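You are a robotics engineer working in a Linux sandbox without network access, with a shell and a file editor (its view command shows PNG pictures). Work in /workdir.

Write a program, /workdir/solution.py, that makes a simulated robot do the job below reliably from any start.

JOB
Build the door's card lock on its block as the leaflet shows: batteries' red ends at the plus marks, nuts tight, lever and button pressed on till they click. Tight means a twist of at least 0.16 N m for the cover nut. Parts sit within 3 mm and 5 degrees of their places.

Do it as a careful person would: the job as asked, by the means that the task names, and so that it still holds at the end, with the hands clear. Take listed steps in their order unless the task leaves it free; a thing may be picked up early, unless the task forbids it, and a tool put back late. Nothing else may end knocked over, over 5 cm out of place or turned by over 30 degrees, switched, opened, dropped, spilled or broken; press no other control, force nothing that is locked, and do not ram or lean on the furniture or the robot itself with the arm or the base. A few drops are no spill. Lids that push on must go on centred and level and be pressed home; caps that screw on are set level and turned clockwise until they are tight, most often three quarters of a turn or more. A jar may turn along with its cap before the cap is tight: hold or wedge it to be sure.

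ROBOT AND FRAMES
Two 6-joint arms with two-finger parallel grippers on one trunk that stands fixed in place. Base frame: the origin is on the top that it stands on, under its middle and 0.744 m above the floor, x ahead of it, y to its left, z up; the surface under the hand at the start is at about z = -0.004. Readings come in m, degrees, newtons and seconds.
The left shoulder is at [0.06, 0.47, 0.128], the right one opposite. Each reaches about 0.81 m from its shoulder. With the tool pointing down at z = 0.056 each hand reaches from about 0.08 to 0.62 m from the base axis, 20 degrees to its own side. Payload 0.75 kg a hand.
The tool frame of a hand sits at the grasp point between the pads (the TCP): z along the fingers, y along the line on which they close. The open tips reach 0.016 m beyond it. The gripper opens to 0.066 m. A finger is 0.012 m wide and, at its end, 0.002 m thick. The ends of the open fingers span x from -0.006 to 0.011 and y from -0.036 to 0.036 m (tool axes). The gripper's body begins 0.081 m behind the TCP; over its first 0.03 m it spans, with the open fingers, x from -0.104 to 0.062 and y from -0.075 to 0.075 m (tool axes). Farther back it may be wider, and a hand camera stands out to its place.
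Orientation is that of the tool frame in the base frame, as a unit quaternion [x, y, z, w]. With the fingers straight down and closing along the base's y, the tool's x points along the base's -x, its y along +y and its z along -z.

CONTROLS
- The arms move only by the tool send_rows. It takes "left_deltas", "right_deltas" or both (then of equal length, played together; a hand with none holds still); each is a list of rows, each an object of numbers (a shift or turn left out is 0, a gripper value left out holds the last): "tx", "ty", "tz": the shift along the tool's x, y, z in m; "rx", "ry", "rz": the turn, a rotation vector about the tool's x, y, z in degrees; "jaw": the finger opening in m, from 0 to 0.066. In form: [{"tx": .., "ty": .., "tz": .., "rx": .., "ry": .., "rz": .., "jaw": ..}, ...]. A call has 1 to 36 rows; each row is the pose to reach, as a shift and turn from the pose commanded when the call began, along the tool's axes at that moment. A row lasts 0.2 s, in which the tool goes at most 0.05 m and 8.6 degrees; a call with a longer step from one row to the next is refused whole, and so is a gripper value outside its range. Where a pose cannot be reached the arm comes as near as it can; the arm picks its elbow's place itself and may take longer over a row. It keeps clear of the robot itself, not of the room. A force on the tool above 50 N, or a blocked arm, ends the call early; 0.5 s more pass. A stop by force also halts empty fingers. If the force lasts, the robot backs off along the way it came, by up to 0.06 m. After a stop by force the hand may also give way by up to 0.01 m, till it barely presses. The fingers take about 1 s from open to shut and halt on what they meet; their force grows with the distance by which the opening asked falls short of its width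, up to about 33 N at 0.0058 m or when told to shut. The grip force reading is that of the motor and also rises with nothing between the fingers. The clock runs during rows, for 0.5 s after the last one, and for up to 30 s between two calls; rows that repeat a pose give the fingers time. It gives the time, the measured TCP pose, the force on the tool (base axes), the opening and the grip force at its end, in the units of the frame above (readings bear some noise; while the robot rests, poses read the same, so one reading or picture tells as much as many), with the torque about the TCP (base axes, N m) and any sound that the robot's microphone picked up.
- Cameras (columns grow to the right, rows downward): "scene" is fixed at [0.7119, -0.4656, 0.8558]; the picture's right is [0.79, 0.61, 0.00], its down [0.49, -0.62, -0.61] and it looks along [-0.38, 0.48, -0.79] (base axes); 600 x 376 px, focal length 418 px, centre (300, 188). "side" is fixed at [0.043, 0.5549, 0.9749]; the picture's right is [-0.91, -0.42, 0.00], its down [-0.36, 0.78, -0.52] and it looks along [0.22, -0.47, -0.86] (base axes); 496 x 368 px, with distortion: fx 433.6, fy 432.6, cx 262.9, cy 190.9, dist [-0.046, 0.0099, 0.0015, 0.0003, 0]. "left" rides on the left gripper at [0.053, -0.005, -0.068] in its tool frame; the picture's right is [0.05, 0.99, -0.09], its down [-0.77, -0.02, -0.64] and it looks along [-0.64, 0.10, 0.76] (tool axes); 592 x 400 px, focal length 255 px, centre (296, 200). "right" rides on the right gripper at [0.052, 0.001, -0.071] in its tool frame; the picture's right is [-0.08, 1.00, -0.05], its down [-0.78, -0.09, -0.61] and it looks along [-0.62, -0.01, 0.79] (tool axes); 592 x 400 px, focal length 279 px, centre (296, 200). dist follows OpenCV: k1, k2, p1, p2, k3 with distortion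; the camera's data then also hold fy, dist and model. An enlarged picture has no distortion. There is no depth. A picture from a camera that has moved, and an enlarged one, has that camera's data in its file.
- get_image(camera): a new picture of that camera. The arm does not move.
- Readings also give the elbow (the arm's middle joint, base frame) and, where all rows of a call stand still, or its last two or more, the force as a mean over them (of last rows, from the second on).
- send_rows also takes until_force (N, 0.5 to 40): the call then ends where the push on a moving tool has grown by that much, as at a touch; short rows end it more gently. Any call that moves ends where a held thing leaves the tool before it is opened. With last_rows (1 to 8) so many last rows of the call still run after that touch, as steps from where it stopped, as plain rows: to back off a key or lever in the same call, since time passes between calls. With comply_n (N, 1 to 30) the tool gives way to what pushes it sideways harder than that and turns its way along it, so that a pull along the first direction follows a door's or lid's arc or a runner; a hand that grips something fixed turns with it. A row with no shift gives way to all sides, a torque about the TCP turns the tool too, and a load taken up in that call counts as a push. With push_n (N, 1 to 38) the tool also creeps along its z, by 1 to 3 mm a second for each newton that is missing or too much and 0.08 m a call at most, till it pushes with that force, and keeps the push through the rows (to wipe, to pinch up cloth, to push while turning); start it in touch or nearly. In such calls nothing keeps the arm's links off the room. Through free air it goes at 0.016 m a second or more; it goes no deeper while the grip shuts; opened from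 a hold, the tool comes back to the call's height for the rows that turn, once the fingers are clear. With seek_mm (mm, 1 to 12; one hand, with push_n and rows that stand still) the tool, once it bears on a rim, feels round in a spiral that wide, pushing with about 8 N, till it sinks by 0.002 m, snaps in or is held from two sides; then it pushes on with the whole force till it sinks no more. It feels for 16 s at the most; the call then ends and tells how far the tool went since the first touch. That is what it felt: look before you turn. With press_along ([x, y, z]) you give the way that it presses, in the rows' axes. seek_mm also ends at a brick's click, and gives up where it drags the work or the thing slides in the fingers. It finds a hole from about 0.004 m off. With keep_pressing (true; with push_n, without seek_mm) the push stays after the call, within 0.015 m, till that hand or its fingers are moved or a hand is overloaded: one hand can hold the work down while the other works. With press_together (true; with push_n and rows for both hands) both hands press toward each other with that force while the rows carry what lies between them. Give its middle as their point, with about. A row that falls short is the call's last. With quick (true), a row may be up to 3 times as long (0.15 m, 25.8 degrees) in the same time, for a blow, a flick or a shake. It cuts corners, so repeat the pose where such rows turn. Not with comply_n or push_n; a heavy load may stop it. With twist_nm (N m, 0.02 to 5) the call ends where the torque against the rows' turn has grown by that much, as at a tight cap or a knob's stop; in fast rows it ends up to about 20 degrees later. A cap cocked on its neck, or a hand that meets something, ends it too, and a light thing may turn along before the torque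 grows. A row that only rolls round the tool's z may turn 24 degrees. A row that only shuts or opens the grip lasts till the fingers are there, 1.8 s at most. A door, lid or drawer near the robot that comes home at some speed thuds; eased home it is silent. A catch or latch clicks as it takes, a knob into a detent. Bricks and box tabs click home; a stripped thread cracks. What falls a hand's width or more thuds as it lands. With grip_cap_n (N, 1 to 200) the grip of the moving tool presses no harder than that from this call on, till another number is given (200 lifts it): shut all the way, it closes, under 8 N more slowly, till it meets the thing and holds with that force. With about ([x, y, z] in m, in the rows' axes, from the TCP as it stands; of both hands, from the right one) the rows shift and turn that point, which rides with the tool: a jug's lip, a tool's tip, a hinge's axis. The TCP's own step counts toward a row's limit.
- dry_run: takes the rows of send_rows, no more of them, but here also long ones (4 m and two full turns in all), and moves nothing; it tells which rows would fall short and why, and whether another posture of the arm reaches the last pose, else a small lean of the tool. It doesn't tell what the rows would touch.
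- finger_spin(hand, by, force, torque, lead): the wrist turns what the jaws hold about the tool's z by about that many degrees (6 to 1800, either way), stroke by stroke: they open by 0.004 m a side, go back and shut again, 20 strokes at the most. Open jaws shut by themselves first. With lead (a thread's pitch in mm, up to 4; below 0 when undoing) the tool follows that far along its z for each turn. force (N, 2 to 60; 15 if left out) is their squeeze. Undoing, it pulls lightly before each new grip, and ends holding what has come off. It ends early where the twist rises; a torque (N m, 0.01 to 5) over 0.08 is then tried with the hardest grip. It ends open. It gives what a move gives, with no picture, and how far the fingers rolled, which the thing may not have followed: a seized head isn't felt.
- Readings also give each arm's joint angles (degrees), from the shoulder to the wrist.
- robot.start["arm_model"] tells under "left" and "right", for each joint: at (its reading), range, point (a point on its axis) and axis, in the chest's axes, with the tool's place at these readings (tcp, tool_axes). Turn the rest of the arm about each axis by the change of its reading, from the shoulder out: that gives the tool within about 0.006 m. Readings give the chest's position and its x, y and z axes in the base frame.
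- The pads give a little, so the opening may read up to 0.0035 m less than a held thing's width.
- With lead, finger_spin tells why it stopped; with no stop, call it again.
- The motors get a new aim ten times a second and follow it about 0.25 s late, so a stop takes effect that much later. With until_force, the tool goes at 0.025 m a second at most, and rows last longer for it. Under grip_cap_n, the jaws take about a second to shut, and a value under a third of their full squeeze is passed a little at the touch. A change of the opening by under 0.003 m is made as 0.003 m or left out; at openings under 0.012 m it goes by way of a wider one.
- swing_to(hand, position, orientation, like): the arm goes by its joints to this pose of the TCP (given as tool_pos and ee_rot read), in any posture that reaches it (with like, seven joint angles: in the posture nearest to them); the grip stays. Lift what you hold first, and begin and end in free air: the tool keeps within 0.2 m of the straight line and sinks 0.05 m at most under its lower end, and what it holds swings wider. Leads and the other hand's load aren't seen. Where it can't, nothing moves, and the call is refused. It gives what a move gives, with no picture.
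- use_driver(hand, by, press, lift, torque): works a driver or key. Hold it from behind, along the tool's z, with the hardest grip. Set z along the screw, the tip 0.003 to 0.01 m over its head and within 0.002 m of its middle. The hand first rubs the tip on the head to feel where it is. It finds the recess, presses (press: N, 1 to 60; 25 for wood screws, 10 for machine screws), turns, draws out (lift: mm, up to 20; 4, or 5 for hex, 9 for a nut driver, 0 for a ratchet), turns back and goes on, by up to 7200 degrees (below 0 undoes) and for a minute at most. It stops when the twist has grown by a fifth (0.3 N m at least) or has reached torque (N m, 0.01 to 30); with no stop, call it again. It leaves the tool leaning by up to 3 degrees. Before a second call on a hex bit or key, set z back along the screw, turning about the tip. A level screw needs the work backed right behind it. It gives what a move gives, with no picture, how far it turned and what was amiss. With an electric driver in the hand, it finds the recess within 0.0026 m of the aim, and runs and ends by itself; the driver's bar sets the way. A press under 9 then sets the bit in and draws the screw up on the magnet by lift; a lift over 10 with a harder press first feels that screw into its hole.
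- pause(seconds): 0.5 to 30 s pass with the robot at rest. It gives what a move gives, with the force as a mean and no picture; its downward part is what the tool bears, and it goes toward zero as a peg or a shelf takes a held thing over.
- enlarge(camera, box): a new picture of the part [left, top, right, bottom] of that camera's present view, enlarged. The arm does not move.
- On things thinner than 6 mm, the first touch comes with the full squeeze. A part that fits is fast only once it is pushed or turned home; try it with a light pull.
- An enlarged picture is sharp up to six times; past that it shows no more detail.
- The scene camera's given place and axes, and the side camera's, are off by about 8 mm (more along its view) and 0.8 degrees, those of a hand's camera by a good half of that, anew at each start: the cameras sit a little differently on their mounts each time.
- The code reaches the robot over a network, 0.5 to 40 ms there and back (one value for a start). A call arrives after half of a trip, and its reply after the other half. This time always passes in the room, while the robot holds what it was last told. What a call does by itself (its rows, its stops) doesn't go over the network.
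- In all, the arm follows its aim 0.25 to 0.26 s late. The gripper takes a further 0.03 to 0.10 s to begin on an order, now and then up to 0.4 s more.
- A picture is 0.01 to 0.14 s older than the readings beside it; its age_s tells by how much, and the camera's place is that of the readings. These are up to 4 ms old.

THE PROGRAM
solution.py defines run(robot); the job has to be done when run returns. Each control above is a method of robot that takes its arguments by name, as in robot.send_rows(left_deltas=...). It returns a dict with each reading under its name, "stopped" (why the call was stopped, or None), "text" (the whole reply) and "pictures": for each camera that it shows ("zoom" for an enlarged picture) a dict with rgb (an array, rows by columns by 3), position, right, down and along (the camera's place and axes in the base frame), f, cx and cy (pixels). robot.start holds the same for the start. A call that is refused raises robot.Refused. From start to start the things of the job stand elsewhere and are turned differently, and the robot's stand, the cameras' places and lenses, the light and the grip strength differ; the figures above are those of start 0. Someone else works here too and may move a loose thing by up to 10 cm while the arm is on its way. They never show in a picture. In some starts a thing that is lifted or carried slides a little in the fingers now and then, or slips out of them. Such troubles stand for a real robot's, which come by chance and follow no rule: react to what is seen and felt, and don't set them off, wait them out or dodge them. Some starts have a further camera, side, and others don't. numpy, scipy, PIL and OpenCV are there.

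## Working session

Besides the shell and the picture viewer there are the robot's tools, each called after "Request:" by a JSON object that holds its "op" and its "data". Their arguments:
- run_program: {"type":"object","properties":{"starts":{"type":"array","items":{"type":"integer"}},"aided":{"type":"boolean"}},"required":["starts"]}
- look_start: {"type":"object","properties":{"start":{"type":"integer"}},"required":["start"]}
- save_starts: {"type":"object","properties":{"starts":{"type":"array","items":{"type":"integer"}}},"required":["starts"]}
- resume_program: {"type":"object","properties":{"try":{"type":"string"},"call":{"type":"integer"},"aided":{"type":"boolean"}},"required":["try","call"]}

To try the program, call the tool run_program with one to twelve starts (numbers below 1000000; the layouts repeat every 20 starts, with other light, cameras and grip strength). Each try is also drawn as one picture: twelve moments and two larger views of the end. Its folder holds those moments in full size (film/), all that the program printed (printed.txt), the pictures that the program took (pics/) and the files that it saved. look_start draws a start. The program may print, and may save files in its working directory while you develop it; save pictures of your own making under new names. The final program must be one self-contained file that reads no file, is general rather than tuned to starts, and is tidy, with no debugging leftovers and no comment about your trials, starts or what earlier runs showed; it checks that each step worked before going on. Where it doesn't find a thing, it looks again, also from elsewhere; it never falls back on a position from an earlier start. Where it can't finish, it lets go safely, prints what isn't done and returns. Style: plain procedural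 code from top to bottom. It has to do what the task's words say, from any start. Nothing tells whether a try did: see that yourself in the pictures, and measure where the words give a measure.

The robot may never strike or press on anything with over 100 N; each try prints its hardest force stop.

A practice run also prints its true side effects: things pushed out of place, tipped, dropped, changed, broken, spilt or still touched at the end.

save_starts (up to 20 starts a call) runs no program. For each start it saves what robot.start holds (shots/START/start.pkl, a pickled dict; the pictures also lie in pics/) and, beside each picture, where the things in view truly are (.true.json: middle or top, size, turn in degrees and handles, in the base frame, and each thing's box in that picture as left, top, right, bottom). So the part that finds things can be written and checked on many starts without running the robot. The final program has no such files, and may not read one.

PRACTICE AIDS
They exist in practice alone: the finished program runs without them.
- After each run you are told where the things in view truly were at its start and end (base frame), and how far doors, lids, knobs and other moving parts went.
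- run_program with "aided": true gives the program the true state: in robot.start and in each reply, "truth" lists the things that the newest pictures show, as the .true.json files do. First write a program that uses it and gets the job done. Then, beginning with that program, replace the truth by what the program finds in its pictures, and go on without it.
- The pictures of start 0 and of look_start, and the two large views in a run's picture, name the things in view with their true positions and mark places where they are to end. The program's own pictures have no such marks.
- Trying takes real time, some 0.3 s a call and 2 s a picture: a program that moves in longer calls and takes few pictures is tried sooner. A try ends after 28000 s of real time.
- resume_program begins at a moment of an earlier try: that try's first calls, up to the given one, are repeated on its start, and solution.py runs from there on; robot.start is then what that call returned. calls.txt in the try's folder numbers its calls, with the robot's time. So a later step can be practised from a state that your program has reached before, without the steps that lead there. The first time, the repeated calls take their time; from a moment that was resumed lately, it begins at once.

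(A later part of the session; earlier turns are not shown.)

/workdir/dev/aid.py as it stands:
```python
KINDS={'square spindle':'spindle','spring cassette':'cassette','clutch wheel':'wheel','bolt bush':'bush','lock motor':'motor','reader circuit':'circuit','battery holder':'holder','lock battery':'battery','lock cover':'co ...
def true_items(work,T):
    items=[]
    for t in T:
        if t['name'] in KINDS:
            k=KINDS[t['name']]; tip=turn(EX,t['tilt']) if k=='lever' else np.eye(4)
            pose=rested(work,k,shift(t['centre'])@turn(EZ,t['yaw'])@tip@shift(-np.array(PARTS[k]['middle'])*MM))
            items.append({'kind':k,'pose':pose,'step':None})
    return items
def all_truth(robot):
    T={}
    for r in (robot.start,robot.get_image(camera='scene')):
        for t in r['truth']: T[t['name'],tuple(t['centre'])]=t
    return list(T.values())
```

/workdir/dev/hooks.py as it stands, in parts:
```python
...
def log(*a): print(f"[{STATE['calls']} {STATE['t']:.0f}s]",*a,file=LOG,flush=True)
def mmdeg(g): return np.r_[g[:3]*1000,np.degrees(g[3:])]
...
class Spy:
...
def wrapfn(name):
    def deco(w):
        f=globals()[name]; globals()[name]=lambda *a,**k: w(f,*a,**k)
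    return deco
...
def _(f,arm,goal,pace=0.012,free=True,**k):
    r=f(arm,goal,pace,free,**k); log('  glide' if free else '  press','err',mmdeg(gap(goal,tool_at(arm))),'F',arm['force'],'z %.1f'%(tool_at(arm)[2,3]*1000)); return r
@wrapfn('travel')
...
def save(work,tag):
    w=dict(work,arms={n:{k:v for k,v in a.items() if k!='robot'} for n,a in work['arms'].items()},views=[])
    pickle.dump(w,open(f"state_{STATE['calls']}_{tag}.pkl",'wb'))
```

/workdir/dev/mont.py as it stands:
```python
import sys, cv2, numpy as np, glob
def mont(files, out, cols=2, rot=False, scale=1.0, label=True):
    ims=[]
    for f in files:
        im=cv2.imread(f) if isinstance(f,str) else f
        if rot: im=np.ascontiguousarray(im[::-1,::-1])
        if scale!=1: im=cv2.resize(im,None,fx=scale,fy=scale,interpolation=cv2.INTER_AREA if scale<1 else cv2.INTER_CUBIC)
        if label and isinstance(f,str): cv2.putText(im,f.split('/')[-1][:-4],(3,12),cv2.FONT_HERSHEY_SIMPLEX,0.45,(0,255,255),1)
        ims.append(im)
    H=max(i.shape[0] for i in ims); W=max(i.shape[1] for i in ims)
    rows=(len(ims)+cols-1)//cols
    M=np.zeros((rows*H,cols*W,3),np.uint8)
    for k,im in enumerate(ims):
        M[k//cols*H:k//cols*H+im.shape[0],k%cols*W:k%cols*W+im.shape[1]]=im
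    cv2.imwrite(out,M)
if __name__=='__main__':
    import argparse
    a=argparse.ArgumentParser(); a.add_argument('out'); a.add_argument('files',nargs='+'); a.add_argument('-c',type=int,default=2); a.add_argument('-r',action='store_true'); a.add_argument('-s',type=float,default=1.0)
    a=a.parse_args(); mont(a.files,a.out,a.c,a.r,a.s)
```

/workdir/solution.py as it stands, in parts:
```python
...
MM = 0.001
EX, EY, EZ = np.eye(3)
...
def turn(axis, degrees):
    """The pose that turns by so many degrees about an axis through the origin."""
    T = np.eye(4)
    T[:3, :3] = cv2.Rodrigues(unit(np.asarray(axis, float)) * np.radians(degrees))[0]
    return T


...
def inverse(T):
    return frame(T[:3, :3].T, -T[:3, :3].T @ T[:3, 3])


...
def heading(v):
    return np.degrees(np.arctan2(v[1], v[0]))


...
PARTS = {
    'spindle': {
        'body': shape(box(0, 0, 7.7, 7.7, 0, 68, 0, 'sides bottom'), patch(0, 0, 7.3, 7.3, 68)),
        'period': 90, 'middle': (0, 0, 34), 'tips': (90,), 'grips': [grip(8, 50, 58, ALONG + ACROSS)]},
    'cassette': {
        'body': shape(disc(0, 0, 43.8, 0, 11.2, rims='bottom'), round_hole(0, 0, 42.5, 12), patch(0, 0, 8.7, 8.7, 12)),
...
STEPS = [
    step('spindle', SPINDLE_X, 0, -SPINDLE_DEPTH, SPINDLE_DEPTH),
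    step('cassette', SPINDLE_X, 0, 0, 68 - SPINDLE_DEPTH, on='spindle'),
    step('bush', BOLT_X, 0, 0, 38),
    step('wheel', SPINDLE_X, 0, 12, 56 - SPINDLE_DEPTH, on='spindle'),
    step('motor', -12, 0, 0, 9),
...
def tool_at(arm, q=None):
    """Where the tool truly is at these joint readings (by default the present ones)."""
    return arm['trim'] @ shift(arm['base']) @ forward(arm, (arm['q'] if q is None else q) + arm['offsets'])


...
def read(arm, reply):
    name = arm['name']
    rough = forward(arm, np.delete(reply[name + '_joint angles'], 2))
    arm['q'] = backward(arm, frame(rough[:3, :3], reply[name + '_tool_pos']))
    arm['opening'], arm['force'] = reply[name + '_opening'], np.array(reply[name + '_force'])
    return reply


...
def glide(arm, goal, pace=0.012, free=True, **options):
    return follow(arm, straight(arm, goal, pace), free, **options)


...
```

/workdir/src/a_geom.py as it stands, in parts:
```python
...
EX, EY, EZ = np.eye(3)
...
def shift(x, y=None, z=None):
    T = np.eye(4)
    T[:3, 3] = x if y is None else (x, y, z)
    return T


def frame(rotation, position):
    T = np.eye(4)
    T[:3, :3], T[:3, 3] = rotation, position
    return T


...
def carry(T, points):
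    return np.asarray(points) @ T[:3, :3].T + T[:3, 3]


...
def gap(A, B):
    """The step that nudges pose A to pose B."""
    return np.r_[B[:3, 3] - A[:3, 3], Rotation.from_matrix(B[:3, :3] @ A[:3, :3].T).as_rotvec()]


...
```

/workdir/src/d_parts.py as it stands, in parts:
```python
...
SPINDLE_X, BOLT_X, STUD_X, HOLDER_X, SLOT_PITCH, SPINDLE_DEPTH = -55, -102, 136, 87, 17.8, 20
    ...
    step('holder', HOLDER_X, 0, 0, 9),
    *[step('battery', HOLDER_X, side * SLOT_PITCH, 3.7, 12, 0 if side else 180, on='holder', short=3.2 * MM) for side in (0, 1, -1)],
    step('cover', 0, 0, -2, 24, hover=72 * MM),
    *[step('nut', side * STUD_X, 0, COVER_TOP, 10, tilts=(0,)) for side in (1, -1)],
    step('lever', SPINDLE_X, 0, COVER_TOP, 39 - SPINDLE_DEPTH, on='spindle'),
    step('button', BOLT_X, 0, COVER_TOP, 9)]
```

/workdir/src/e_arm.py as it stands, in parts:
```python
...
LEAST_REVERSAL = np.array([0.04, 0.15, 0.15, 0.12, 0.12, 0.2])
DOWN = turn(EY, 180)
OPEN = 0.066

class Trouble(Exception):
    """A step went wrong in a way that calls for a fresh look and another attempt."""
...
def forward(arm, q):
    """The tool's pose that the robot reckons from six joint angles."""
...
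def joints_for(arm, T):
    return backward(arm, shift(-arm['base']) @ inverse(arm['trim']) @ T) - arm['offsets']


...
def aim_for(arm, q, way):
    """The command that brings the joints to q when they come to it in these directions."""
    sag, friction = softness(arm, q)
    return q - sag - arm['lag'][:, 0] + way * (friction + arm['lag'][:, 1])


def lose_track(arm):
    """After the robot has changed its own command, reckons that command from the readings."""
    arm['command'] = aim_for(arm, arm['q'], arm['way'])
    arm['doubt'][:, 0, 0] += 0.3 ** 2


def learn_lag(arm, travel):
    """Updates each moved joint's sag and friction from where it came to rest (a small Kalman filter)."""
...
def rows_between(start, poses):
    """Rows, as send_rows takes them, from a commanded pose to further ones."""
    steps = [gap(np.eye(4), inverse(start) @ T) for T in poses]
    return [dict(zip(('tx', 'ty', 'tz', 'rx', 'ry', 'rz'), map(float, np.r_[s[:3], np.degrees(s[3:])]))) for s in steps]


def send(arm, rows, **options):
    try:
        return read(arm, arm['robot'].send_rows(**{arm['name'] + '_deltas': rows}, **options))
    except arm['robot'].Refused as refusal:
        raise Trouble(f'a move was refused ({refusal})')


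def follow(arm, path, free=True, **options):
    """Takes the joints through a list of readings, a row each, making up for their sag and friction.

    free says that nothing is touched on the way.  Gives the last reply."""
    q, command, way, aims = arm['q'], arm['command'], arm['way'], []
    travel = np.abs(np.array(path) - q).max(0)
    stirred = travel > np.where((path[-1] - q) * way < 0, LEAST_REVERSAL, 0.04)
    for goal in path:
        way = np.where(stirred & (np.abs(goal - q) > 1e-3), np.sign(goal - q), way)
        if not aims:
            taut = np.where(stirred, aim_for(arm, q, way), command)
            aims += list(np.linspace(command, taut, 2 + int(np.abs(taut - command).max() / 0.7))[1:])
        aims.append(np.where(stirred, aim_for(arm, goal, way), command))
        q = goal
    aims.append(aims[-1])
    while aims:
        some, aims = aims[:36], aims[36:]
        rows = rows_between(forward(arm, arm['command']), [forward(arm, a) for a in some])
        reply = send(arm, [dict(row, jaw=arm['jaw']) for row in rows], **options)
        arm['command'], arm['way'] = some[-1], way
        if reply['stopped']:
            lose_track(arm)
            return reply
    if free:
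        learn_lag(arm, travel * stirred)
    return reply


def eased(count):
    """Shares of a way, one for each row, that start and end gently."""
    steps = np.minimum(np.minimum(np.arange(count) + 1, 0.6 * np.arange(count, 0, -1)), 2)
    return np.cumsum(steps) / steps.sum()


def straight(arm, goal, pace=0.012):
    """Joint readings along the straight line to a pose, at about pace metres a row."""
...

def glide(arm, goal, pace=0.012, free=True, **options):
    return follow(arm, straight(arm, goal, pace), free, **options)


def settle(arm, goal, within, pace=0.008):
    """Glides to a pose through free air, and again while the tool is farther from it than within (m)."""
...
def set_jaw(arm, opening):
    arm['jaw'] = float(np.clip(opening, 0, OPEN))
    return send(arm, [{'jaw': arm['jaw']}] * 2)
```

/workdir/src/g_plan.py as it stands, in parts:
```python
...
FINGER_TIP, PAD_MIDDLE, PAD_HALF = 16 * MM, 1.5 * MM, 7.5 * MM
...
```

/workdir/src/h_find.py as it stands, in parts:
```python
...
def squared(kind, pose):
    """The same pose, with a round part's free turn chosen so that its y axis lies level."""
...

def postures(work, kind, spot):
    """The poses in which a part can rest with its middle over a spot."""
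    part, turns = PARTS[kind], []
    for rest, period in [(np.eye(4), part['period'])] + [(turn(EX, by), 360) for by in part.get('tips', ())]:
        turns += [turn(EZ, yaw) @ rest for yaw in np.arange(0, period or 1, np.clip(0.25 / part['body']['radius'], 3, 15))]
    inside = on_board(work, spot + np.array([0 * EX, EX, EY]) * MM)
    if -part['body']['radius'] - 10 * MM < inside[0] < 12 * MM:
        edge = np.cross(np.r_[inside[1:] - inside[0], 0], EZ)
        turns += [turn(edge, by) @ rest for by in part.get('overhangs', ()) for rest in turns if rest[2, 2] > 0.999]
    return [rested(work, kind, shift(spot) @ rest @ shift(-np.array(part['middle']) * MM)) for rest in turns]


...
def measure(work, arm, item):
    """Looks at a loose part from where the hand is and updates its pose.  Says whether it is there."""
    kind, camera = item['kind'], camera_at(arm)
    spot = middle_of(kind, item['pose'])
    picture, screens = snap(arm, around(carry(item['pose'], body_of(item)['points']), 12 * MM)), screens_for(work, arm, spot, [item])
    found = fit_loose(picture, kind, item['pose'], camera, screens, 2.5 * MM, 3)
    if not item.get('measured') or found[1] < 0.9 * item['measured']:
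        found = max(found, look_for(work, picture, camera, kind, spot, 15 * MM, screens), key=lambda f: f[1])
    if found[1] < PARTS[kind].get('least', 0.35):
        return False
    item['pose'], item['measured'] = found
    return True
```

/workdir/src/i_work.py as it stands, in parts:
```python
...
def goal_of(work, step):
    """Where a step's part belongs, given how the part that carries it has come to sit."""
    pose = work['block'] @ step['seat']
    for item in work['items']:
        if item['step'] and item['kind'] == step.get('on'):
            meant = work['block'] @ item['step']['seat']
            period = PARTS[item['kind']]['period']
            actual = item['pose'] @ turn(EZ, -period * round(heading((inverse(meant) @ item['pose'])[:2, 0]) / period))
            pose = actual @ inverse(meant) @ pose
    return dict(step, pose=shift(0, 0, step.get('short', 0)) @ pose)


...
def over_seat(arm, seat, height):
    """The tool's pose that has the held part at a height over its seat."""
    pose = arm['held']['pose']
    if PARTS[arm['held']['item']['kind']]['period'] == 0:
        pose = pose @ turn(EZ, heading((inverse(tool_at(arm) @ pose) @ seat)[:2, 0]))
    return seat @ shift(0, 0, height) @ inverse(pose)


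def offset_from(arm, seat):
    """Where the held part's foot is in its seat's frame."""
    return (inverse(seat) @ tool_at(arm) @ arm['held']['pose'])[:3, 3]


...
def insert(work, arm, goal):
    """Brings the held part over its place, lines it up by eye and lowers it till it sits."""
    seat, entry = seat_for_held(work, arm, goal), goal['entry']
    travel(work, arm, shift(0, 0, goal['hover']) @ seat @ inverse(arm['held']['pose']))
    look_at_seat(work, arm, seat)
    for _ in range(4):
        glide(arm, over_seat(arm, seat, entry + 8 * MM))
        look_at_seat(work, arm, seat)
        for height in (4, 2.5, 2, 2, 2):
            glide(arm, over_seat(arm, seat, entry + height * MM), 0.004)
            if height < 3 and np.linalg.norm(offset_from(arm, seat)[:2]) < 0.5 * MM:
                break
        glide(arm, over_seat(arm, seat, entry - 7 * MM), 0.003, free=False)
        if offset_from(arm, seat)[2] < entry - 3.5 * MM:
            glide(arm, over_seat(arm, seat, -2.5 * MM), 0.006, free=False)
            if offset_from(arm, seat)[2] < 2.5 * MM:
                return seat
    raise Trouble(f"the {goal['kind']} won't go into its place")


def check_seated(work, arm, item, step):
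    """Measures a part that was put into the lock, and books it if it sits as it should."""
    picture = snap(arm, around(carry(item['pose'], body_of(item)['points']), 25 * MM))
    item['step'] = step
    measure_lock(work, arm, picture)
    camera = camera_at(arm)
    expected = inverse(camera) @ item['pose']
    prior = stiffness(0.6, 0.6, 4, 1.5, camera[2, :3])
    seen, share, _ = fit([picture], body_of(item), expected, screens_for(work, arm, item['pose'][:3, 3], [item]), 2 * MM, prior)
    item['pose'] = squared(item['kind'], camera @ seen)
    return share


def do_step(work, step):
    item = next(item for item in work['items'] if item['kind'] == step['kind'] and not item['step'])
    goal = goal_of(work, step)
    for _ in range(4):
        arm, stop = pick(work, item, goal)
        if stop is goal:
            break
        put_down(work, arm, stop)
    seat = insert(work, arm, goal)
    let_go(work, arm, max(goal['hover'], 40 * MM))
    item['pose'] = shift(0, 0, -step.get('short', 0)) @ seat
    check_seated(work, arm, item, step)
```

```bash
cd /workdir; awk '/STEP 0/,/STEP 2/' runs/017_start2/log.txt | cut -c1-140; grep -E "SEATED|plan" runs/017_start2/log.txt; awk '/STEP 7/,0' runs/017_start2/log.txt | grep -v "^ " | cut -c1-150; ls runs/017_start2/*.jpg | wc -l
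```

```text
[38 89s] STEP 0 spindle
[38 89s] plan spindle left w 8.0 tilt -16 direct q [ 42.  34.  72. -12.  85. -44.] cpu 0.3
[39 94s]   travel left err [-0.97  0.95  0.82 -0.25  0.32 -0.07] q [ 42.  31.  67. -12.  93. -46.] took 4
[40 94s]  measure spindle True share 0.70 moved [-1.51 -1.36 -0.36  0.98 -0.5  92.06] tilt 1.0 rest -0.4
[40 94s] plan spindle left w 8.0 tilt -16 direct q [ 32.  20.  95.  13.  57. 119.] cpu 0.2
[41 102s]   travel left err [ 1.43  2.08 -0.7   0.08  0.02  0.12] q [ 32.  17.  90.  12.  64. 121.] took 8
[42 102s]  measure spindle True share 0.70 moved [ 0.55 -2.5   0.91 -2.04 -0.49  0.03] tilt 1.1 rest 0.5
[43 104s]   glide err [ 0.43 -0.2   0.31  0.25 -0.12 -0.23] F [ 1.9 -1.1  3.4] z 94.1
[44 104s]  measure spindle True share 0.68 moved [0.23 0.55 0.44 0.66 0.19 0.97] tilt 0.5 rest 1.0
[45 106s]   glide err [-0.35 -0.32  0.3  -0.09  0.11  0.01] F [ 1.3 -1.   3.5] z 70.2
[47 109s]   press err [ 0.21 -0.28 -0.7   0.03 -0.06 -0.04] F [ 0.6 -0.6 -4.8] z 80.8
[48 111s]   glide err [-0.42 -0.25 -0.59  0.04  0.04 -0.24] F [-0.8 -0.4 -4.8] z 116.2
[49 111s]  held share 0.72 open 6.8 moved [-0.49  0.17 -0.13 -0.09 -0.37 -0.51]
[50 115s]   travel left err [ 0.08 -0.49 -1.41  0.19  0.12 -0.02] q [ 52.  37.  55.   8.  75. 143.] took 4
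[51 115s]  held share 0.73 open 6.8 moved [ 0.13  0.11 -0.25 -0.11  0.01 -0.19]
[51 115s]  lock share 0.89 trim [-0.03  0.33  0.13  0.07 -0.1   0.03]
[52 117s]   glide err [-1.13 -0.34  0.01 -0.26  0.02 -0.1 ] F [ 11.6 -13.1   1.4] z 122.3
[53 117s]  held share 0.67 open 6.8 moved [ 0.    0.05  0.04 -0.08 -0.03  0.16]
[53 117s]  lock share 0.91 trim [-0.06  0.06 -0.09  0.05 -0.09 -0.  ]
[54 119s]   glide err [ 0.51  1.11  0.56  0.07 -0.33 -0.03] F [ 1.6 -1.6  2.7] z 118.9
[55 120s]   glide err [ 0.23  0.52 -1.91  0.07  0.26 -0.06] F [-2.9  2.3  1. ] z 114.9
[56 122s]   glide err [ 0.82  1.02 -0.33  0.18 -0.01  0.01] F [ 7.7 -7.9 -1.2] z 116.0
[57 123s]   glide err [ 0.12  0.22  0.46  0.17 -0.15 -0.1 ] F [ 7.9 -8.3 -0.6] z 116.8
[58 125s]   glide err [ 0.12  0.22  0.46  0.17 -0.15 -0.1 ] F [ 7.9 -9.5 -1.3] z 116.8
[59 127s]   press err [ 0.77  0.07 -0.02  0.17  0.17  0.15] F [ 1.6 -2.   3.6] z 107.3
[60 129s]   press err [ 1.07 -0.43  3.09 -0.47 -0.    0.44] F [ 3.8 -4.7 11.2] z 94.9
[62 133s]   press err [-0.32 -1.48  0.98 -0.27 -0.32  0.11] F [ 0.  -1.5 -4.9] z 109.9
[63 135s]   glide err [ 1.   -0.65  0.49 -0.26 -0.29  0.29] F [ 0.8 -0.4 -5. ] z 136.3
[64 135s]  lock share 0.70 trim [ 0.29 -0.07  0.24  0.1   0.1   0.03]
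[64 135s] SEATED spindle share 0.68 moved [ 0.06  0.02  0.01  0.   -0.06  0.42] at [-55.01   0.06 -19.99   0.05  -0.05  90.42]
[64 135s] STEP 1 cassette
[64 135s] plan cassette left w 44.0 tilt 16 direct q [ 34.  -7. 144.  11.  28. -33.] cpu 1.0
[65 142s]   travel left err [-0.31 -0.15  1.   -0.1  -0.1   0.43] q [ 34. -15. 140.   7.  40. -27.] took 7
[66 142s]  measure cassette True share 0.74 moved [-1.83 -1.91  1.03  0.58  0.49 90.13] tilt 0.7 rest 0.8
[66 142s] plan cassette left w 44.0 tilt 16 direct q [ 49.  -2. 138. -24.  41.  85.] cpu 0.7
[67 147s]   travel left err [-0.32 -0.97 -0.8   0.05  0.44 -0.16] q [ 49.  -9. 134. -19.  52.  79.] took 5
[68 147s]  measure cassette True share 0.75 moved [-0.27 -0.29 -0.91 -0.14 -0.28  0.17] tilt 0.4 rest -0.0
[69 150s]   glide err [-0.57  0.77 -1.24  0.16  0.15  0.29] F [ 0.9 -0.3  4. ] z 36.4
[70 150s]  measure cassette True share 0.75 moved [ 0.52  0.2  -0.19 -0.21 -0.33 -0.19] tilt 0.3 rest -0.2
[71 151s]   glide err [-0.05 -1.16  0.7  -0.15 -0.19 -0.08] F [1.4 0.1 4.3] z 22.4
[72 153s]   glide err [ 0.46  0.13 -0.19 -0.24 -0.17 -0.06] F [ 1.6 -2.1  3.6] z 21.5
[74 156s]   press err [-0.63  0.06 -0.15  0.01  0.14 -0.57] F [ 0.4  0.9 -6.2] z 33.4
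[75 158s]   glide err [-1.09  0.33 -0.55  0.09  0.28 -0.22] F [-0.1  0.7 -6.8] z 68.8
[76 158s]  held share 0.81 open 42.3 moved [-0.34  0.15 -0.32 -0.34 -0.34  0.09]
[77 164s]   travel left err [ 1.32  0.14 -2.24  0.57 -0.05  0.02] q [ 53.  36.  55.   4.  74. -20.] took 6
[78 164s]  held share 0.82 open 42.3 moved [ 0.1  -0.01 -0.01 -0.17  0.44  0.  ]
[78 164s]  lock share 0.62 trim [ 0.26  0.13  1.17 -0.2   0.18 -0.08]
[79 166s]   glide err [-0.59  0.36  0.45 -0.05 -0.27 -0.33] F [ 10.6 -14.3   0.7] z 123.7
[80 166s]  held share 0.81 open 42.3 moved [ 0.02  0.03  0.   -0.11  0.07 -0.02]
[80 166s]  lock share 0.62 trim [ 0.02 -0.2  -0.35 -0.01 -0.05  0.02]
[81 168s]   glide err [-0.17  0.26  0.   -0.22 -0.41 -0.23] F [ 2.5 -2.6  2.9] z 119.2
[82 169s]   glide err [ 0.51  0.44 -0.39  0.1   0.03  0.02] F [-8.7 12.2 -3.2] z 117.3
[83 171s]   glide err [-0.48 -0.84 -1.38 -0.06 -0.07  0.05] F [ 2.9 -1.9  3. ] z 115.8
[84 172s]   glide err [ 0.21 -0.15 -2.58  0.11  0.22  0.24] F [-2.6  3.8 -1.2] z 114.6
[85 174s]   press err [0.1  0.65 0.53 0.01 0.32 0.19] F [ 2.7 -3.6  2.9] z 108.8
[86 177s]   press err [ 0.94 -0.76  2.54  0.01  0.25  0.14] F [ 1.2 -2.7  5.5] z 67.3
[88 181s]   press err [-0.49 -0.8   2.4  -0.15 -0.14 -0.17] F [ 0.  -0.1 -4.8] z 83.6
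[89 183s]   glide err [-0.32  0.26  2.53 -0.62  0.01 -0.07] F [ 0.3 -0.3 -5.7] z 140.1
[90 183s]  lock share 0.69 trim [-0.22 -0.34  0.07  0.28 -0.08  0.11]
[90 183s] SEATED cassette share 0.71 moved [ 0.06 -0.17 -0.13  0.66  0.6   0.17] at [-54.85   0.09  -0.12  -0.48   0.7    0.59]
[90 183s] STEP 2 bush
[38 89s] plan spindle left w 8.0 tilt -16 direct q [ 42.  34.  72. -12.  85. -44.] cpu 0.3
[40 94s] plan spindle left w 8.0 tilt -16 direct q [ 32.  20.  95.  13.  57. 119.] cpu 0.2
[64 135s] SEATED spindle share 0.68 moved [ 0.06  0.02  0.01  0.   -0.06  0.42] at [-55.01   0.06 -19.99   0.05  -0.05  90.42]
[64 135s] plan cassette left w 44.0 tilt 16 direct q [ 34.  -7. 144.  11.  28. -33.] cpu 1.0
[66 142s] plan cassette left w 44.0 tilt 16 direct q [ 49.  -2. 138. -24.  41.  85.] cpu 0.7
[90 183s] SEATED cassette share 0.71 moved [ 0.06 -0.17 -0.13  0.66  0.6   0.17] at [-54.85   0.09  -0.12  -0.48   0.7    0.59]
[90 183s] plan bush left w 24.0 tilt 0 direct q [  26.   10.  121.   -1.   49. -137.] cpu 0.5
[92 189s] plan bush left w 24.0 tilt 0 direct q [ 27.   9. 121.  -1.  50. 128.] cpu 0.5
[115 232s] SEATED bush share 0.82 moved [-0.    0.   -0.08  0.03 -0.02  0.  ] at [-102.     -0.     -0.08    0.03    0.01   75.  ]
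[115 232s] plan wheel left w 31.0 tilt 16 direct q [ 42.  18. 109.  20.  53. -98.] cpu 0.9
[140 278s] SEATED wheel share 0.64 moved [ 0.1  -0.25 -0.01  0.42  0.68 -0.64] at [-54.76   0.11  12.     0.75   0.91 179.77]
[140 278s] plan motor left w 19.0 tilt -24 direct q [ 47.  23. 101.  -2.  80.  -3.] cpu 0.3
[142 283s] plan motor left w 19.0 tilt -24 direct q [ 48.  23. 101.  -2.  79.  -2.] cpu 0.2
[167 323s] SEATED motor share 0.65 moved [ 0.03 -0.07 -0.02 -0.22  0.01  0.16] at [-11.93   0.03  -0.02  -0.03  -0.22   0.16]
[167 323s] plan circuit left w 22.0 tilt -32 direct q [10. 37. 81. 28. 80. 52.] cpu 0.1
[194 368s] SEATED circuit share 0.71 moved [-0.   -0.05 -0.06 -0.32  0.36 -0.08] at [24.05 -0.01 -0.06 -0.39 -0.29 -0.08]
[194 368s] plan holder right w 54.0 tilt 0 direct q [ 10.  19. 105.   2.  54. 147.] cpu 0.0
[216 408s] SEATED holder share 0.67 moved [-0.01  0.03  0.01  0.12 -0.04  0.2 ] at [86.97 -0.01  0.01  0.05  0.12  0.2 ]
[216 408s] plan battery right w 14.0 tilt 0 direct q [ 31. -15. 150.   2.  43.  24.] cpu 0.0
[216 408s] STEP 7 battery
[216 408s] plan battery right w 14.0 tilt 0 direct q [ 31. -15. 150.   2.  43.  24.] cpu 0.0
[217 414s]   travel right err [ 0.92 -0.47  0.31 -0.24  0.01  0.4 ] q [ 31. -23. 145.   1.  57.  24.] took 6
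[218 414s]  measure battery False share 0.00 moved [0. 0. 0. 0. 0. 0.] tilt 0.0 rest 0.0
[218 414s] Traceback (most recent call last):
<run_path>.Trouble: the battery is not where it was

47
```

```bash
cd /workdir
cat > dev/build.py <<'E'
import sys,glob,base64,zlib
s='\n'.join(open(f).read() for f in sorted(glob.glob('/workdir/src/*.py')))
for f in sys.argv[1:]:
    if f.endswith('.pkl'): s+='\nSAVED=%r\n'%base64.b64encode(zlib.compress(open(f,'rb').read()))
    elif '=' in f: s+='\n'+f+'\n'
    else: s+='\n'+open(f).read()
open('/workdir/solution.py','w').write(s); compile(s,'solution.py','exec'); print(len(s.splitlines()),'lines')
E
cat >> dev/hooks.py <<'E'
def restore(robot):
    import base64,zlib
    work=pickle.loads(zlib.decompress(base64.b64decode(SAVED)))
    for a in work['arms'].values(): a['robot']=robot
    STATE['calls']=work.get('calls',CALL0); return work
CALL0=0
E
sed -i "s/,views=\[\])/,views=[],calls=STATE['calls'])/" dev/hooks.py
python3 - <<'E'
p='/workdir/src/h_find.py'; s=open(p).read()
s=s.replace('''def postures(''','''def nearest_turn(kind, pose, like):
    """Of the poses that look the same as this one, that which is nearest to another."""
    period, apart = PARTS[kind]['period'], heading((inverse(pose) @ like)[:2, 0])
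    return pose @ turn(EZ, period * round(apart / period) if period else apart)


def postures(''',1)
s=s.replace("    item['pose'], item['measured'] = found\n","    item['pose'], item['measured'] = squared(kind, nearest_turn(kind, found[0], item['pose'])), found[1]\n")
open(p,'w').write(s)
p='/workdir/src/i_work.py'; s=open(p).read()
s=s.replace('''            period = PARTS[item['kind']]['period']
            actual = item['pose'] @ turn(EZ, -period * round(heading((inverse(meant) @ item['pose'])[:2, 0]) / period))
            pose = actual @ inverse(meant) @ pose
''','''            pose = nearest_turn(item['kind'], item['pose'], meant) @ inverse(meant) @ pose
''')
s=s.replace('''        pose = pose @ turn(EZ, heading((inverse(tool_at(arm) @ pose) @ seat)[:2, 0]))
''','''        pose = nearest_turn(arm['held']['item']['kind'], pose, inverse(tool_at(arm)) @ seat)
''')
s=s.replace('''        for height in (4, 2.5, 2, 2, 2):
            glide(arm, over_seat(arm, seat, entry + height * MM), 0.004)
            if height < 3 and np.linalg.norm(offset_from(arm, seat)[:2]) < 0.5 * MM:
                break
''','''        for height in (4.5, 2):
            glide(arm, over_seat(arm, seat, entry + height * MM), 0.004)
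''')
open(p,'w').write(s)
E
cat > dev/x4.py <<'E'
def refresh(work,robot):
    T=robot.get_image(camera='scene')['truth']
    for new in true_items(work,T):
        same=[i for i in work['items'] if i['kind']==new['kind']]
        if min(np.linalg.norm((i['pose']-new['pose'])[:2,3]) for i in same)>0.012:
            others=[n for n in true_items(work,T) if n['kind']==new['kind']]
            it=max([i for i in same if not i['step']],key=lambda i:min(np.linalg.norm((i['pose']-n['pose'])[:2,3]) for n in others)); it['pose']=new['pose']; it['measured']=0; log('refreshed',it['kind'])
def run(robot):
    robot=Spy(robot); work=restore(robot); refresh(work,robot)
    for n,step in list(enumerate(STEPS))[FIRST:LAST]:
        save(work,str(n)); log('STEP',n,step['kind'])
        try: do_step(work,step)
        except Exception as e:
            log(traceback.format_exc()); break
    save(work,'end')
E
python3 dev/build.py dev/hooks.py dev/aid.py dev/x4.py runs/017_start2/state_216_7.pkl CALL0=216 FIRST=7 LAST=11; tail -4 runs/017_start2/calls.txt
```

```text
1433 lines
215 407.9 s send_rows
216 407.9 s enlarge
217 413.7 s send_rows
218 413.7 s enlarge
```

Request:
{"op": "resume_program", "data": {"try": "017_start2", "call": 216, "aided": true}}

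```text
start 2: the program ran to its end; ended at 414 s after 3 calls; force stops 0; side effects: none; picture: runs/018_start2/film.png
truly, at the start (base frame, m): square spindle middle [0.431, 0.189, 0.038], turned -87.0 degrees; spring cassette middle [0.281, 0.296, 0.01], turned -85.0 degrees; clutch wheel middle [0.314, 0.163, 0.01], turned 20.0 degrees; bolt bush middle [0.364, 0.32, 0.01], turned -162.0 degrees; lock motor middle [0.291, 0.226, 0.014], turned -49.0 degrees; reader circuit middle [0.475, 0.291, 0.012], turned -127.0 degrees; battery holder middle [0.458, -0.395, 0.011], turned -132.0 degrees; lock battery middle [0.224, -0.371, 0.011], turned -169.0 degrees; lock battery middle [0.37, -0.332, 0.011], turned 3.0 degrees; lock battery middle [0.259, -0.241, 0.011], turned 20.0 degrees; lock cover middle [0.255, -0.065, 0.025], turned 94.0 degrees; cover nut middle [0.288, -0.302, 0.012], turned 133.0 degrees; cover nut middle [0.342, -0.408, 0.012], turned -128.0 degrees; bolt button middle [0.373, -0.39, 0.015], turned 91.0 degrees; lock lever middle [0.19, 0.175, 0.016], turned 31.0 degrees; lock block middle [0.4, -0.054, 0.046], turned -86.0 degrees
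truly, at the end (base frame, m): square spindle middle [0.397, 0.0, 0.064], turned -86.0 degrees; spring cassette middle [0.397, 0.0, 0.056], turned -175.0 degrees; clutch wheel middle [0.397, 0.0, 0.068], turned 92.0 degrees; bolt bush middle [0.392, 0.047, 0.056], turned -168.0 degrees; lock motor middle [0.399, -0.042, 0.06], turned 94.0 degrees; reader circuit middle [0.402, -0.078, 0.058], turned -86.0 degrees; battery holder middle [0.407, -0.14, 0.057], turned -85.0 degrees; lock battery middle [0.244, -0.43, 0.011], turned 85.0 degrees; lock battery middle [0.37, -0.333, 0.011], turned 3.0 degrees; lock battery middle [0.26, -0.242, 0.011], turned 20.0 degrees; lock cover middle [0.255, -0.065, 0.025], turned 94.0 degrees; cover nut middle [0.288, -0.302, 0.012], turned 133.0 degrees; cover nut middle [0.342, -0.408, 0.012], turned -128.0 degrees; bolt button middle [0.373, -0.391, 0.015], turned 91.0 degrees; lock lever middle [0.19, 0.174, 0.016], turned 31.0 degrees; door lock work board middle [0.34, -0.058, 0.009], turned -86.0 degrees
```

```bash
cd /workdir; python3 - <<'E'
p='dev/x4.py'; s=open(p).read()
s=s.replace('''        try: do_step(work,step)
''','''        try:
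            try: do_step(work,step)
            except Trouble as e:
                if 'where it was' not in str(e): raise
                refresh(work,robot); do_step(work,step)
''')
open(p,'w').write(s)
E
python3 dev/build.py dev/hooks.py dev/aid.py dev/x4.py runs/017_start2/state_216_7.pkl CALL0=216 FIRST=7 LAST=11
```

```text
1437 lines
```

Request:
{"op": "resume_program", "data": {"try": "017_start2", "call": 216, "aided": true}}

```text
start 2: the program ran to its end; ended at 445 s after 23 calls; force stops 0; side effects: wj cell is still touched; picture: runs/019_start2/film.png
truly, at the start (base frame, m): square spindle middle [0.431, 0.189, 0.038], turned -87.0 degrees; spring cassette middle [0.281, 0.296, 0.01], turned -85.0 degrees; clutch wheel middle [0.314, 0.163, 0.01], turned 20.0 degrees; bolt bush middle [0.364, 0.32, 0.01], turned -162.0 degrees; lock motor middle [0.291, 0.226, 0.014], turned -49.0 degrees; reader circuit middle [0.475, 0.291, 0.012], turned -127.0 degrees; battery holder middle [0.458, -0.395, 0.011], turned -132.0 degrees; lock battery middle [0.224, -0.371, 0.011], turned -169.0 degrees; lock battery middle [0.37, -0.332, 0.011], turned 3.0 degrees; lock battery middle [0.259, -0.241, 0.011], turned 20.0 degrees; lock cover middle [0.255, -0.065, 0.025], turned 94.0 degrees; cover nut middle [0.288, -0.302, 0.012], turned 133.0 degrees; cover nut middle [0.342, -0.408, 0.012], turned -128.0 degrees; bolt button middle [0.373, -0.39, 0.015], turned 91.0 degrees; lock lever middle [0.19, 0.175, 0.016], turned 31.0 degrees; lock block middle [0.4, -0.054, 0.046], turned -86.0 degrees
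truly, at the end (base frame, m): square spindle middle [0.397, 0.0, 0.064], turned -86.0 degrees; spring cassette middle [0.397, 0.0, 0.056], turned -175.0 degrees; clutch wheel middle [0.397, 0.0, 0.068], turned 92.0 degrees; bolt bush middle [0.392, 0.047, 0.056], turned -168.0 degrees; lock motor middle [0.399, -0.042, 0.06], turned 94.0 degrees; reader circuit middle [0.402, -0.078, 0.058], turned -86.0 degrees; battery holder middle [0.406, -0.14, 0.073], turned -86.0 degrees; lock battery middle [0.406, -0.14, 0.082], turned 94.0 degrees; lock battery middle [0.37, -0.333, 0.011], turned 3.0 degrees; lock battery middle [0.26, -0.242, 0.011], turned 20.0 degrees; lock cover middle [0.255, -0.065, 0.025], turned 94.0 degrees; cover nut middle [0.288, -0.302, 0.012], turned 133.0 degrees; cover nut middle [0.342, -0.408, 0.012], turned -128.0 degrees; bolt button middle [0.373, -0.391, 0.015], turned 91.0 degrees; lock lever middle [0.19, 0.174, 0.016], turned 31.0 degrees; lock block middle [0.4, -0.054, 0.046], turned -86.0 degrees
```

```bash
cd /workdir; grep -v "^ " runs/019_start2/log.txt | cut -c1-140; python3 dev/mont.py v/a.png $(ls runs/019_start2/o*.jpg | tail -6) -c 2
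```

```text
[217 0s] STEP 7 battery
[217 0s] plan battery right w 14.0 tilt 0 direct q [ 31. -15. 150.   2.  43.  24.] cpu 0.0
[218 414s]   travel right err [ 0.3  -0.86  0.68 -0.01 -0.21  0.35] q [ 30. -24. 145.   2.  57.  24.] took 414
[219 414s]  measure battery False share 0.00 moved [0. 0. 0. 0. 0. 0.] tilt 0.0 rest 0.0
[220 414s] refreshed battery
[220 414s] plan battery right w 14.0 tilt 0 direct q [ 12. -16. 151.   2.  44. -68.] cpu 0.0
[221 420s]   travel right err [ 0.58  0.14  0.31  0.06  0.34 -0.11] q [ 12. -24. 145.   2.  57. -68.] took 7
[222 420s]  measure battery True share 0.81 moved [-5.47 -3.67  0.11 -0.22  0.02  0.11] tilt 0.2 rest 0.0
[223 422s]   glide err [-0.08  0.38 -0.65  0.11 -0.02  0.05] F [0.6 0.7 3.9] z 39.5
[224 422s]  measure battery True share 0.78 moved [ 0.21  0.23  0.14  0.   -0.    0.02] tilt 0.2 rest 0.2
[225 424s]   glide err [ 0.64  0.43  0.51 -0.23 -0.1  -0.02] F [ 0.8 -1.   4.6] z 22.2
[227 428s]   press err [ 0.49  0.07 -0.47 -0.04  0.4  -0.3 ] F [ 1.   0.8 -6.5] z 32.7
[228 430s]   glide err [-0.08 -0.42  0.01 -0.03 -0.11 -0.37] F [ 1.6 -0.5 -5.8] z 68.7
[229 430s]  held share 0.73 open 12.6 moved [-0.22 -0.09 -0.09 -0.01 -0.13 -0.1 ]
[230 435s]   travel right err [ 1.08 -0.61  0.22  0.13  0.02 -0.5 ] q [ 43.  25.  77.   1.  76. -46.] took 5
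[231 435s]  held share 0.77 open 12.6 moved [ 0.09 -0.03 -0.12 -0.    0.11  0.08]
[231 435s]  lock share 0.59 trim [-0.31 -0.09  0.12  0.48 -0.14  0.06]
[232 436s]   glide err [ 0.   -1.21 -0.99  0.02 -0.04 -0.34] F [-0.7 -1.   1.2] z 92.7
[233 436s]  held share 0.73 open 12.6 moved [ 0.01  0.02  0.    0.   -0.01  0.02]
[233 436s]  lock share 0.62 trim [-0.41  0.19 -0.07  0.07 -0.1   0.09]
[234 438s]   glide err [ 0.28  0.57  1.36  0.03 -0.07 -0.06] F [-7.1 -6.3  0.4] z 91.5
[235 440s]   glide err [-0.02  0.39  0.67 -0.11 -0.07  0.26] F [1.2 0.9 2.9] z 88.3
[236 442s]   press err [-0.84  0.36  0.26 -0.04  0.01  0.35] F [0.7 1.3 4.1] z 78.9
[237 443s]   press err [-0.48  0.79  5.91  0.45 -0.36  0.23] F [-1.9 -1.6 11.6] z 77.1
[238 445s]   glide err [-1.    0.24 -0.81 -0.32  0.43 -0.09] F [ 1.5  0.3 -5.2] z 92.8
[239 445s]  held share 0.77 open 12.6 moved [-0.06 -0.01  0.06 -0.   -0.12 -0.03]
[239 445s]  lock share 0.24 trim [0. 0. 0. 0. 0. 0.]
[239 445s] Traceback (most recent call last):
<run_path>.Trouble: the battery is not where it was

During handling of the above exception, another exception occurred:

Traceback (most recent call last):
<run_path>.Trouble: the lock can't be made out
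```

View /workdir/v/a.png

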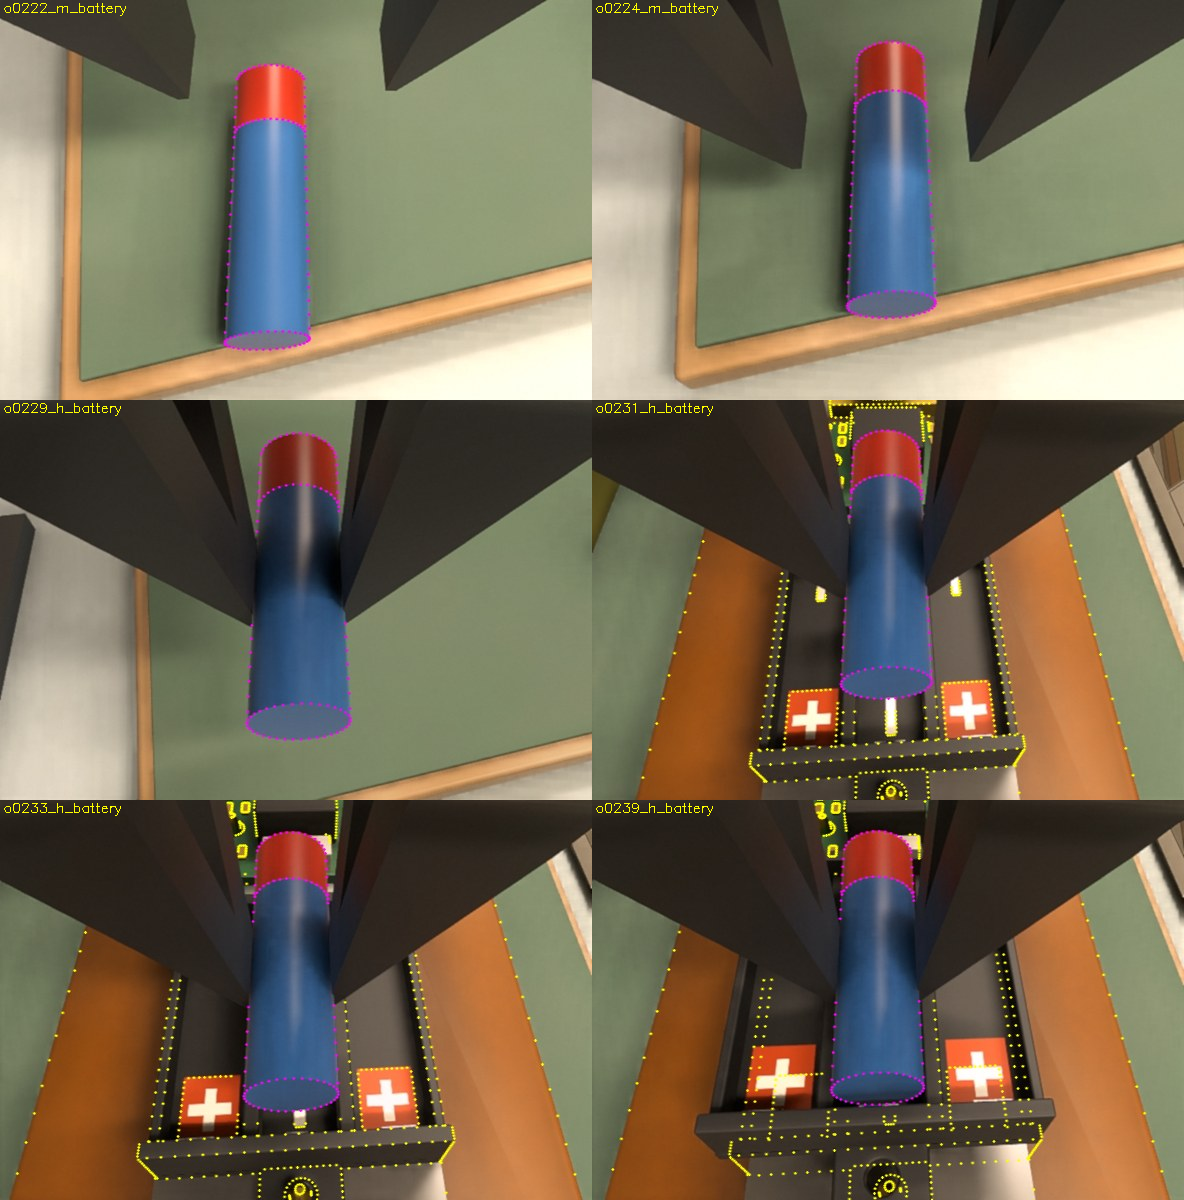

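```bash
cd /workdir; python3 - <<'E'
p='src/e_arm.py'; s=open(p).read()
old=s[s.index("def follow("):s.index("def eased(")]
new='''def drive(arm, aims, **options):
    """Sends joint commands, a row each.  Gives the last reply."""
    for first in range(0, len(aims), 36):
        some = aims[first:first + 36]
        rows = rows_between(forward(arm, arm['command']), [forward(arm, aim) for aim in some])
        reply = send(arm, [dict(row, jaw=arm['jaw']) for row in rows], **options)
        arm['command'] = some[-1]
        if reply['stopped']:
            lose_track(arm)
            break
    return reply


def ramp(start, end, pace=0.7):
    return list(np.linspace(start, end, 2 + int(np.abs(end - start).max() / pace))[1:])


def follow(arm, path, free=True):
    """Takes the joints through a list of readings, a row each, making up for their sag and friction.

    free says that nothing is touched on the way."""
    q, command, aims = arm['q'], arm['command'], []
    travel = np.abs(np.array(path) - q).max(0)
    stirred = travel > np.where((path[-1] - q) * arm['way'] < 0, LEAST_REVERSAL, 0.04)
    for goal in path:
        arm['way'] = np.where(stirred & (np.abs(goal - q) > 1e-3), np.sign(goal - q), arm['way'])
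        aims = aims or ramp(command, np.where(stirred, aim_for(arm, q, arm['way']), command))
        aims.append(np.where(stirred, aim_for(arm, goal, arm['way']), command))
        q = goal
    reply = drive(arm, aims + aims[-1:])
    if free and not reply['stopped']:
        learn_lag(arm, travel * stirred)
    return reply


def press(arm, goal, force):
    """Aims for a pose, and so far beyond it with each joint that the tool bears straight down with about this force."""
    q = joints_for(arm, goal)
    levers = np.array([forward(arm, q + 0.1 * step)[2, 3] - forward(arm, q)[2, 3] for step in np.eye(6)]) / np.radians(0.1)
    beyond = -force * levers / JOINT_STIFFNESS
    arm['way'] = np.sign(np.round(q + beyond - arm['q'], 1))
    aim = aim_for(arm, q, arm['way']) + beyond
    return drive(arm, ramp(arm['command'], aim, 0.5) + [aim] * 2)


def relax(arm):
    """Takes all push off the tool, leaving it where it is."""
    arm['way'] = np.zeros(6)
    return drive(arm, ramp(arm['command'], aim_for(arm, arm['q'], arm['way']), 1.0))


'''
s=s.replace(old,new)
s=s.replace("def glide(arm, goal, pace=0.012, free=True, **options):\n    return follow(arm, straight(arm, goal, pace), free, **options)","def glide(arm, goal, pace=0.012, free=True):\n    return follow(arm, straight(arm, goal, pace), free)")
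s=s.replace("DOWN = turn(EY, 180)\n","JOINT_STIFFNESS = np.array([2.5, 2.5, 3.0, 0.6, 0.6, 0.3])  # N m per degree\nDOWN = turn(EY, 180)\n")
open(p,'w').write(s)
p='src/i_work.py'; s=open(p).read()
old=s[s.index("        if offset_from(arm, seat)[2] < entry - 3.5"):s.index("def check_seated")]
new='''        if offset_from(arm, seat)[2] < entry - 3.5 * MM:
            glide(arm, over_seat(arm, seat, 0), 0.006, free=False)
            for force in goal.get('forces', (3, 10, 20, 30)):
                press(arm, over_seat(arm, seat, 0), force)
                if offset_from(arm, seat)[2] < 1.2 * MM:
                    break
            relax(arm)
            return seat
    raise Trouble(f"the {goal['kind']} won't go into its place")


def tamp(work, arm, point, forces):
    """Presses on a point with the nearly shut fingertips, harder till it is down there or clicks.  Says whether it clicked."""
    facing = frame(tool_at(arm)[:3, :3], point)
    corner = 8 * MM if facing[2, 0] < -0.05 else -3 * MM if facing[2, 0] > 0.05 else 2 * MM
    goal = facing @ shift(-corner, 0, -FINGER_TIP)
    set_jaw(arm, 3 * MM)
    settle(arm, shift(0, 0, 14 * MM) @ goal, 1.0 * MM)
    glide(arm, goal, 0.004, free=False)
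    for force in forces:
        clicked = 'click' in press(arm, goal, force)['text']
        if clicked:
            break
    relax(arm)
    glide(arm, shift(0, 0, 12 * MM) @ goal, 0.005, free=False)
    arm['jaw'] = OPEN
    glide(arm, shift(0, 0, 35 * MM) @ goal)
    return clicked


'''
s=s.replace(old,new)
s=s.replace('''    check_seated(work, arm, item, step)
''','''    if 'top' in step:
        tamp(work, arm, carry(item['pose'], (0, 0, step['top'])), (8, 16, 26, 36))
    check_seated(work, arm, item, step)
''')
open(p,'w').write(s)
p='src/d_parts.py'; s=open(p).read()
s=s.replace("short=3.2 * MM)","short=3.2 * MM, top=14 * MM)").replace("39 - SPINDLE_DEPTH, on='spindle')","39 - SPINDLE_DEPTH, on='spindle', top=35.5 * MM, forces=(3,))").replace("COVER_TOP, 9)]","COVER_TOP, 9, top=23 * MM, forces=(3,))]")
open(p,'w').write(s)
E
cat >> dev/hooks.py <<'E'
FORCES=[]
@wrapfn('drive')
def _(f,arm,aims,**k):
    r=f(arm,aims,**k); FORCES.append((arm['name'],arm['q'].copy(),arm['command'].copy(),arm['force'].copy(),np.array(r[arm['name']+'_wrist_torque']),arm['way'].copy())); return r
@wrapfn('press')
def _(f,arm,goal,force):
    r=f(arm,goal,force); log('  PRESS',force,'err',mmdeg(gap(goal,tool_at(arm))),'F',arm['force']); return r
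@wrapfn('relax')
def _(f,arm):
    T=tool_at(arm); r=f(arm); log('  relax moved',mmdeg(gap(T,tool_at(arm))),'F',arm['force']); return r
E
sed -i "s/'  glide' if free else '  press'/'  glide' if free else '  feel '/" dev/hooks.py
echo "    pickle.dump(FORCES,open('forces.pkl','wb'))" >> dev/x4.py
python3 dev/build.py dev/hooks.py dev/aid.py dev/x4.py runs/017_start2/state_216_7.pkl CALL0=216 FIRST=7 LAST=11
```

```text
1497 lines
```

Request:
{"op": "resume_program", "data": {"try": "017_start2", "call": 216, "aided": true}}

```text
start 2: the program ran to its end; ended at 623 s after 130 calls; force stops 5, the hardest at 52 N; side effects: wj cover is still touched; picture: runs/020_start2/film.png
truly, at the start (base frame, m): square spindle middle [0.431, 0.189, 0.038], turned -87.0 degrees; spring cassette middle [0.281, 0.296, 0.01], turned -85.0 degrees; clutch wheel middle [0.314, 0.163, 0.01], turned 20.0 degrees; bolt bush middle [0.364, 0.32, 0.01], turned -162.0 degrees; lock motor middle [0.291, 0.226, 0.014], turned -49.0 degrees; reader circuit middle [0.475, 0.291, 0.012], turned -127.0 degrees; battery holder middle [0.458, -0.395, 0.011], turned -132.0 degrees; lock battery middle [0.224, -0.371, 0.011], turned -169.0 degrees; lock battery middle [0.37, -0.332, 0.011], turned 3.0 degrees; lock battery middle [0.259, -0.241, 0.011], turned 20.0 degrees; lock cover middle [0.255, -0.065, 0.025], turned 94.0 degrees; cover nut middle [0.288, -0.302, 0.012], turned 133.0 degrees; cover nut middle [0.342, -0.408, 0.012], turned -128.0 degrees; bolt button middle [0.373, -0.39, 0.015], turned 91.0 degrees; lock lever middle [0.19, 0.175, 0.016], turned 31.0 degrees; lock block middle [0.4, -0.054, 0.046], turned -86.0 degrees
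truly, at the end (base frame, m): square spindle middle [0.397, 0.0, 0.064], turned -86.0 degrees; spring cassette middle [0.397, 0.0, 0.056], turned -175.0 degrees; clutch wheel middle [0.397, 0.0, 0.068], turned 92.0 degrees; bolt bush middle [0.392, 0.047, 0.056], turned -168.0 degrees; lock motor middle [0.399, -0.042, 0.06], turned 94.0 degrees; reader circuit middle [0.403, -0.078, 0.058], turned -86.0 degrees; battery holder middle [0.408, -0.14, 0.057], turned -86.0 degrees; lock battery middle [0.408, -0.141, 0.06], turned 94.0 degrees; lock battery middle [0.426, -0.139, 0.06], turned -85.0 degrees; lock battery middle [0.39, -0.141, 0.06], turned -86.0 degrees; lock cover middle [0.394, -0.056, 0.144], turned -85.0 degrees; cover nut middle [0.288, -0.302, 0.012], turned 133.0 degrees; cover nut middle [0.342, -0.408, 0.012], turned -128.0 degrees; bolt button middle [0.373, -0.39, 0.015], turned 91.0 degrees; lock lever middle [0.19, 0.175, 0.016], turned 31.0 degrees; lock block middle [0.4, -0.054, 0.046], turned -86.0 degrees
```

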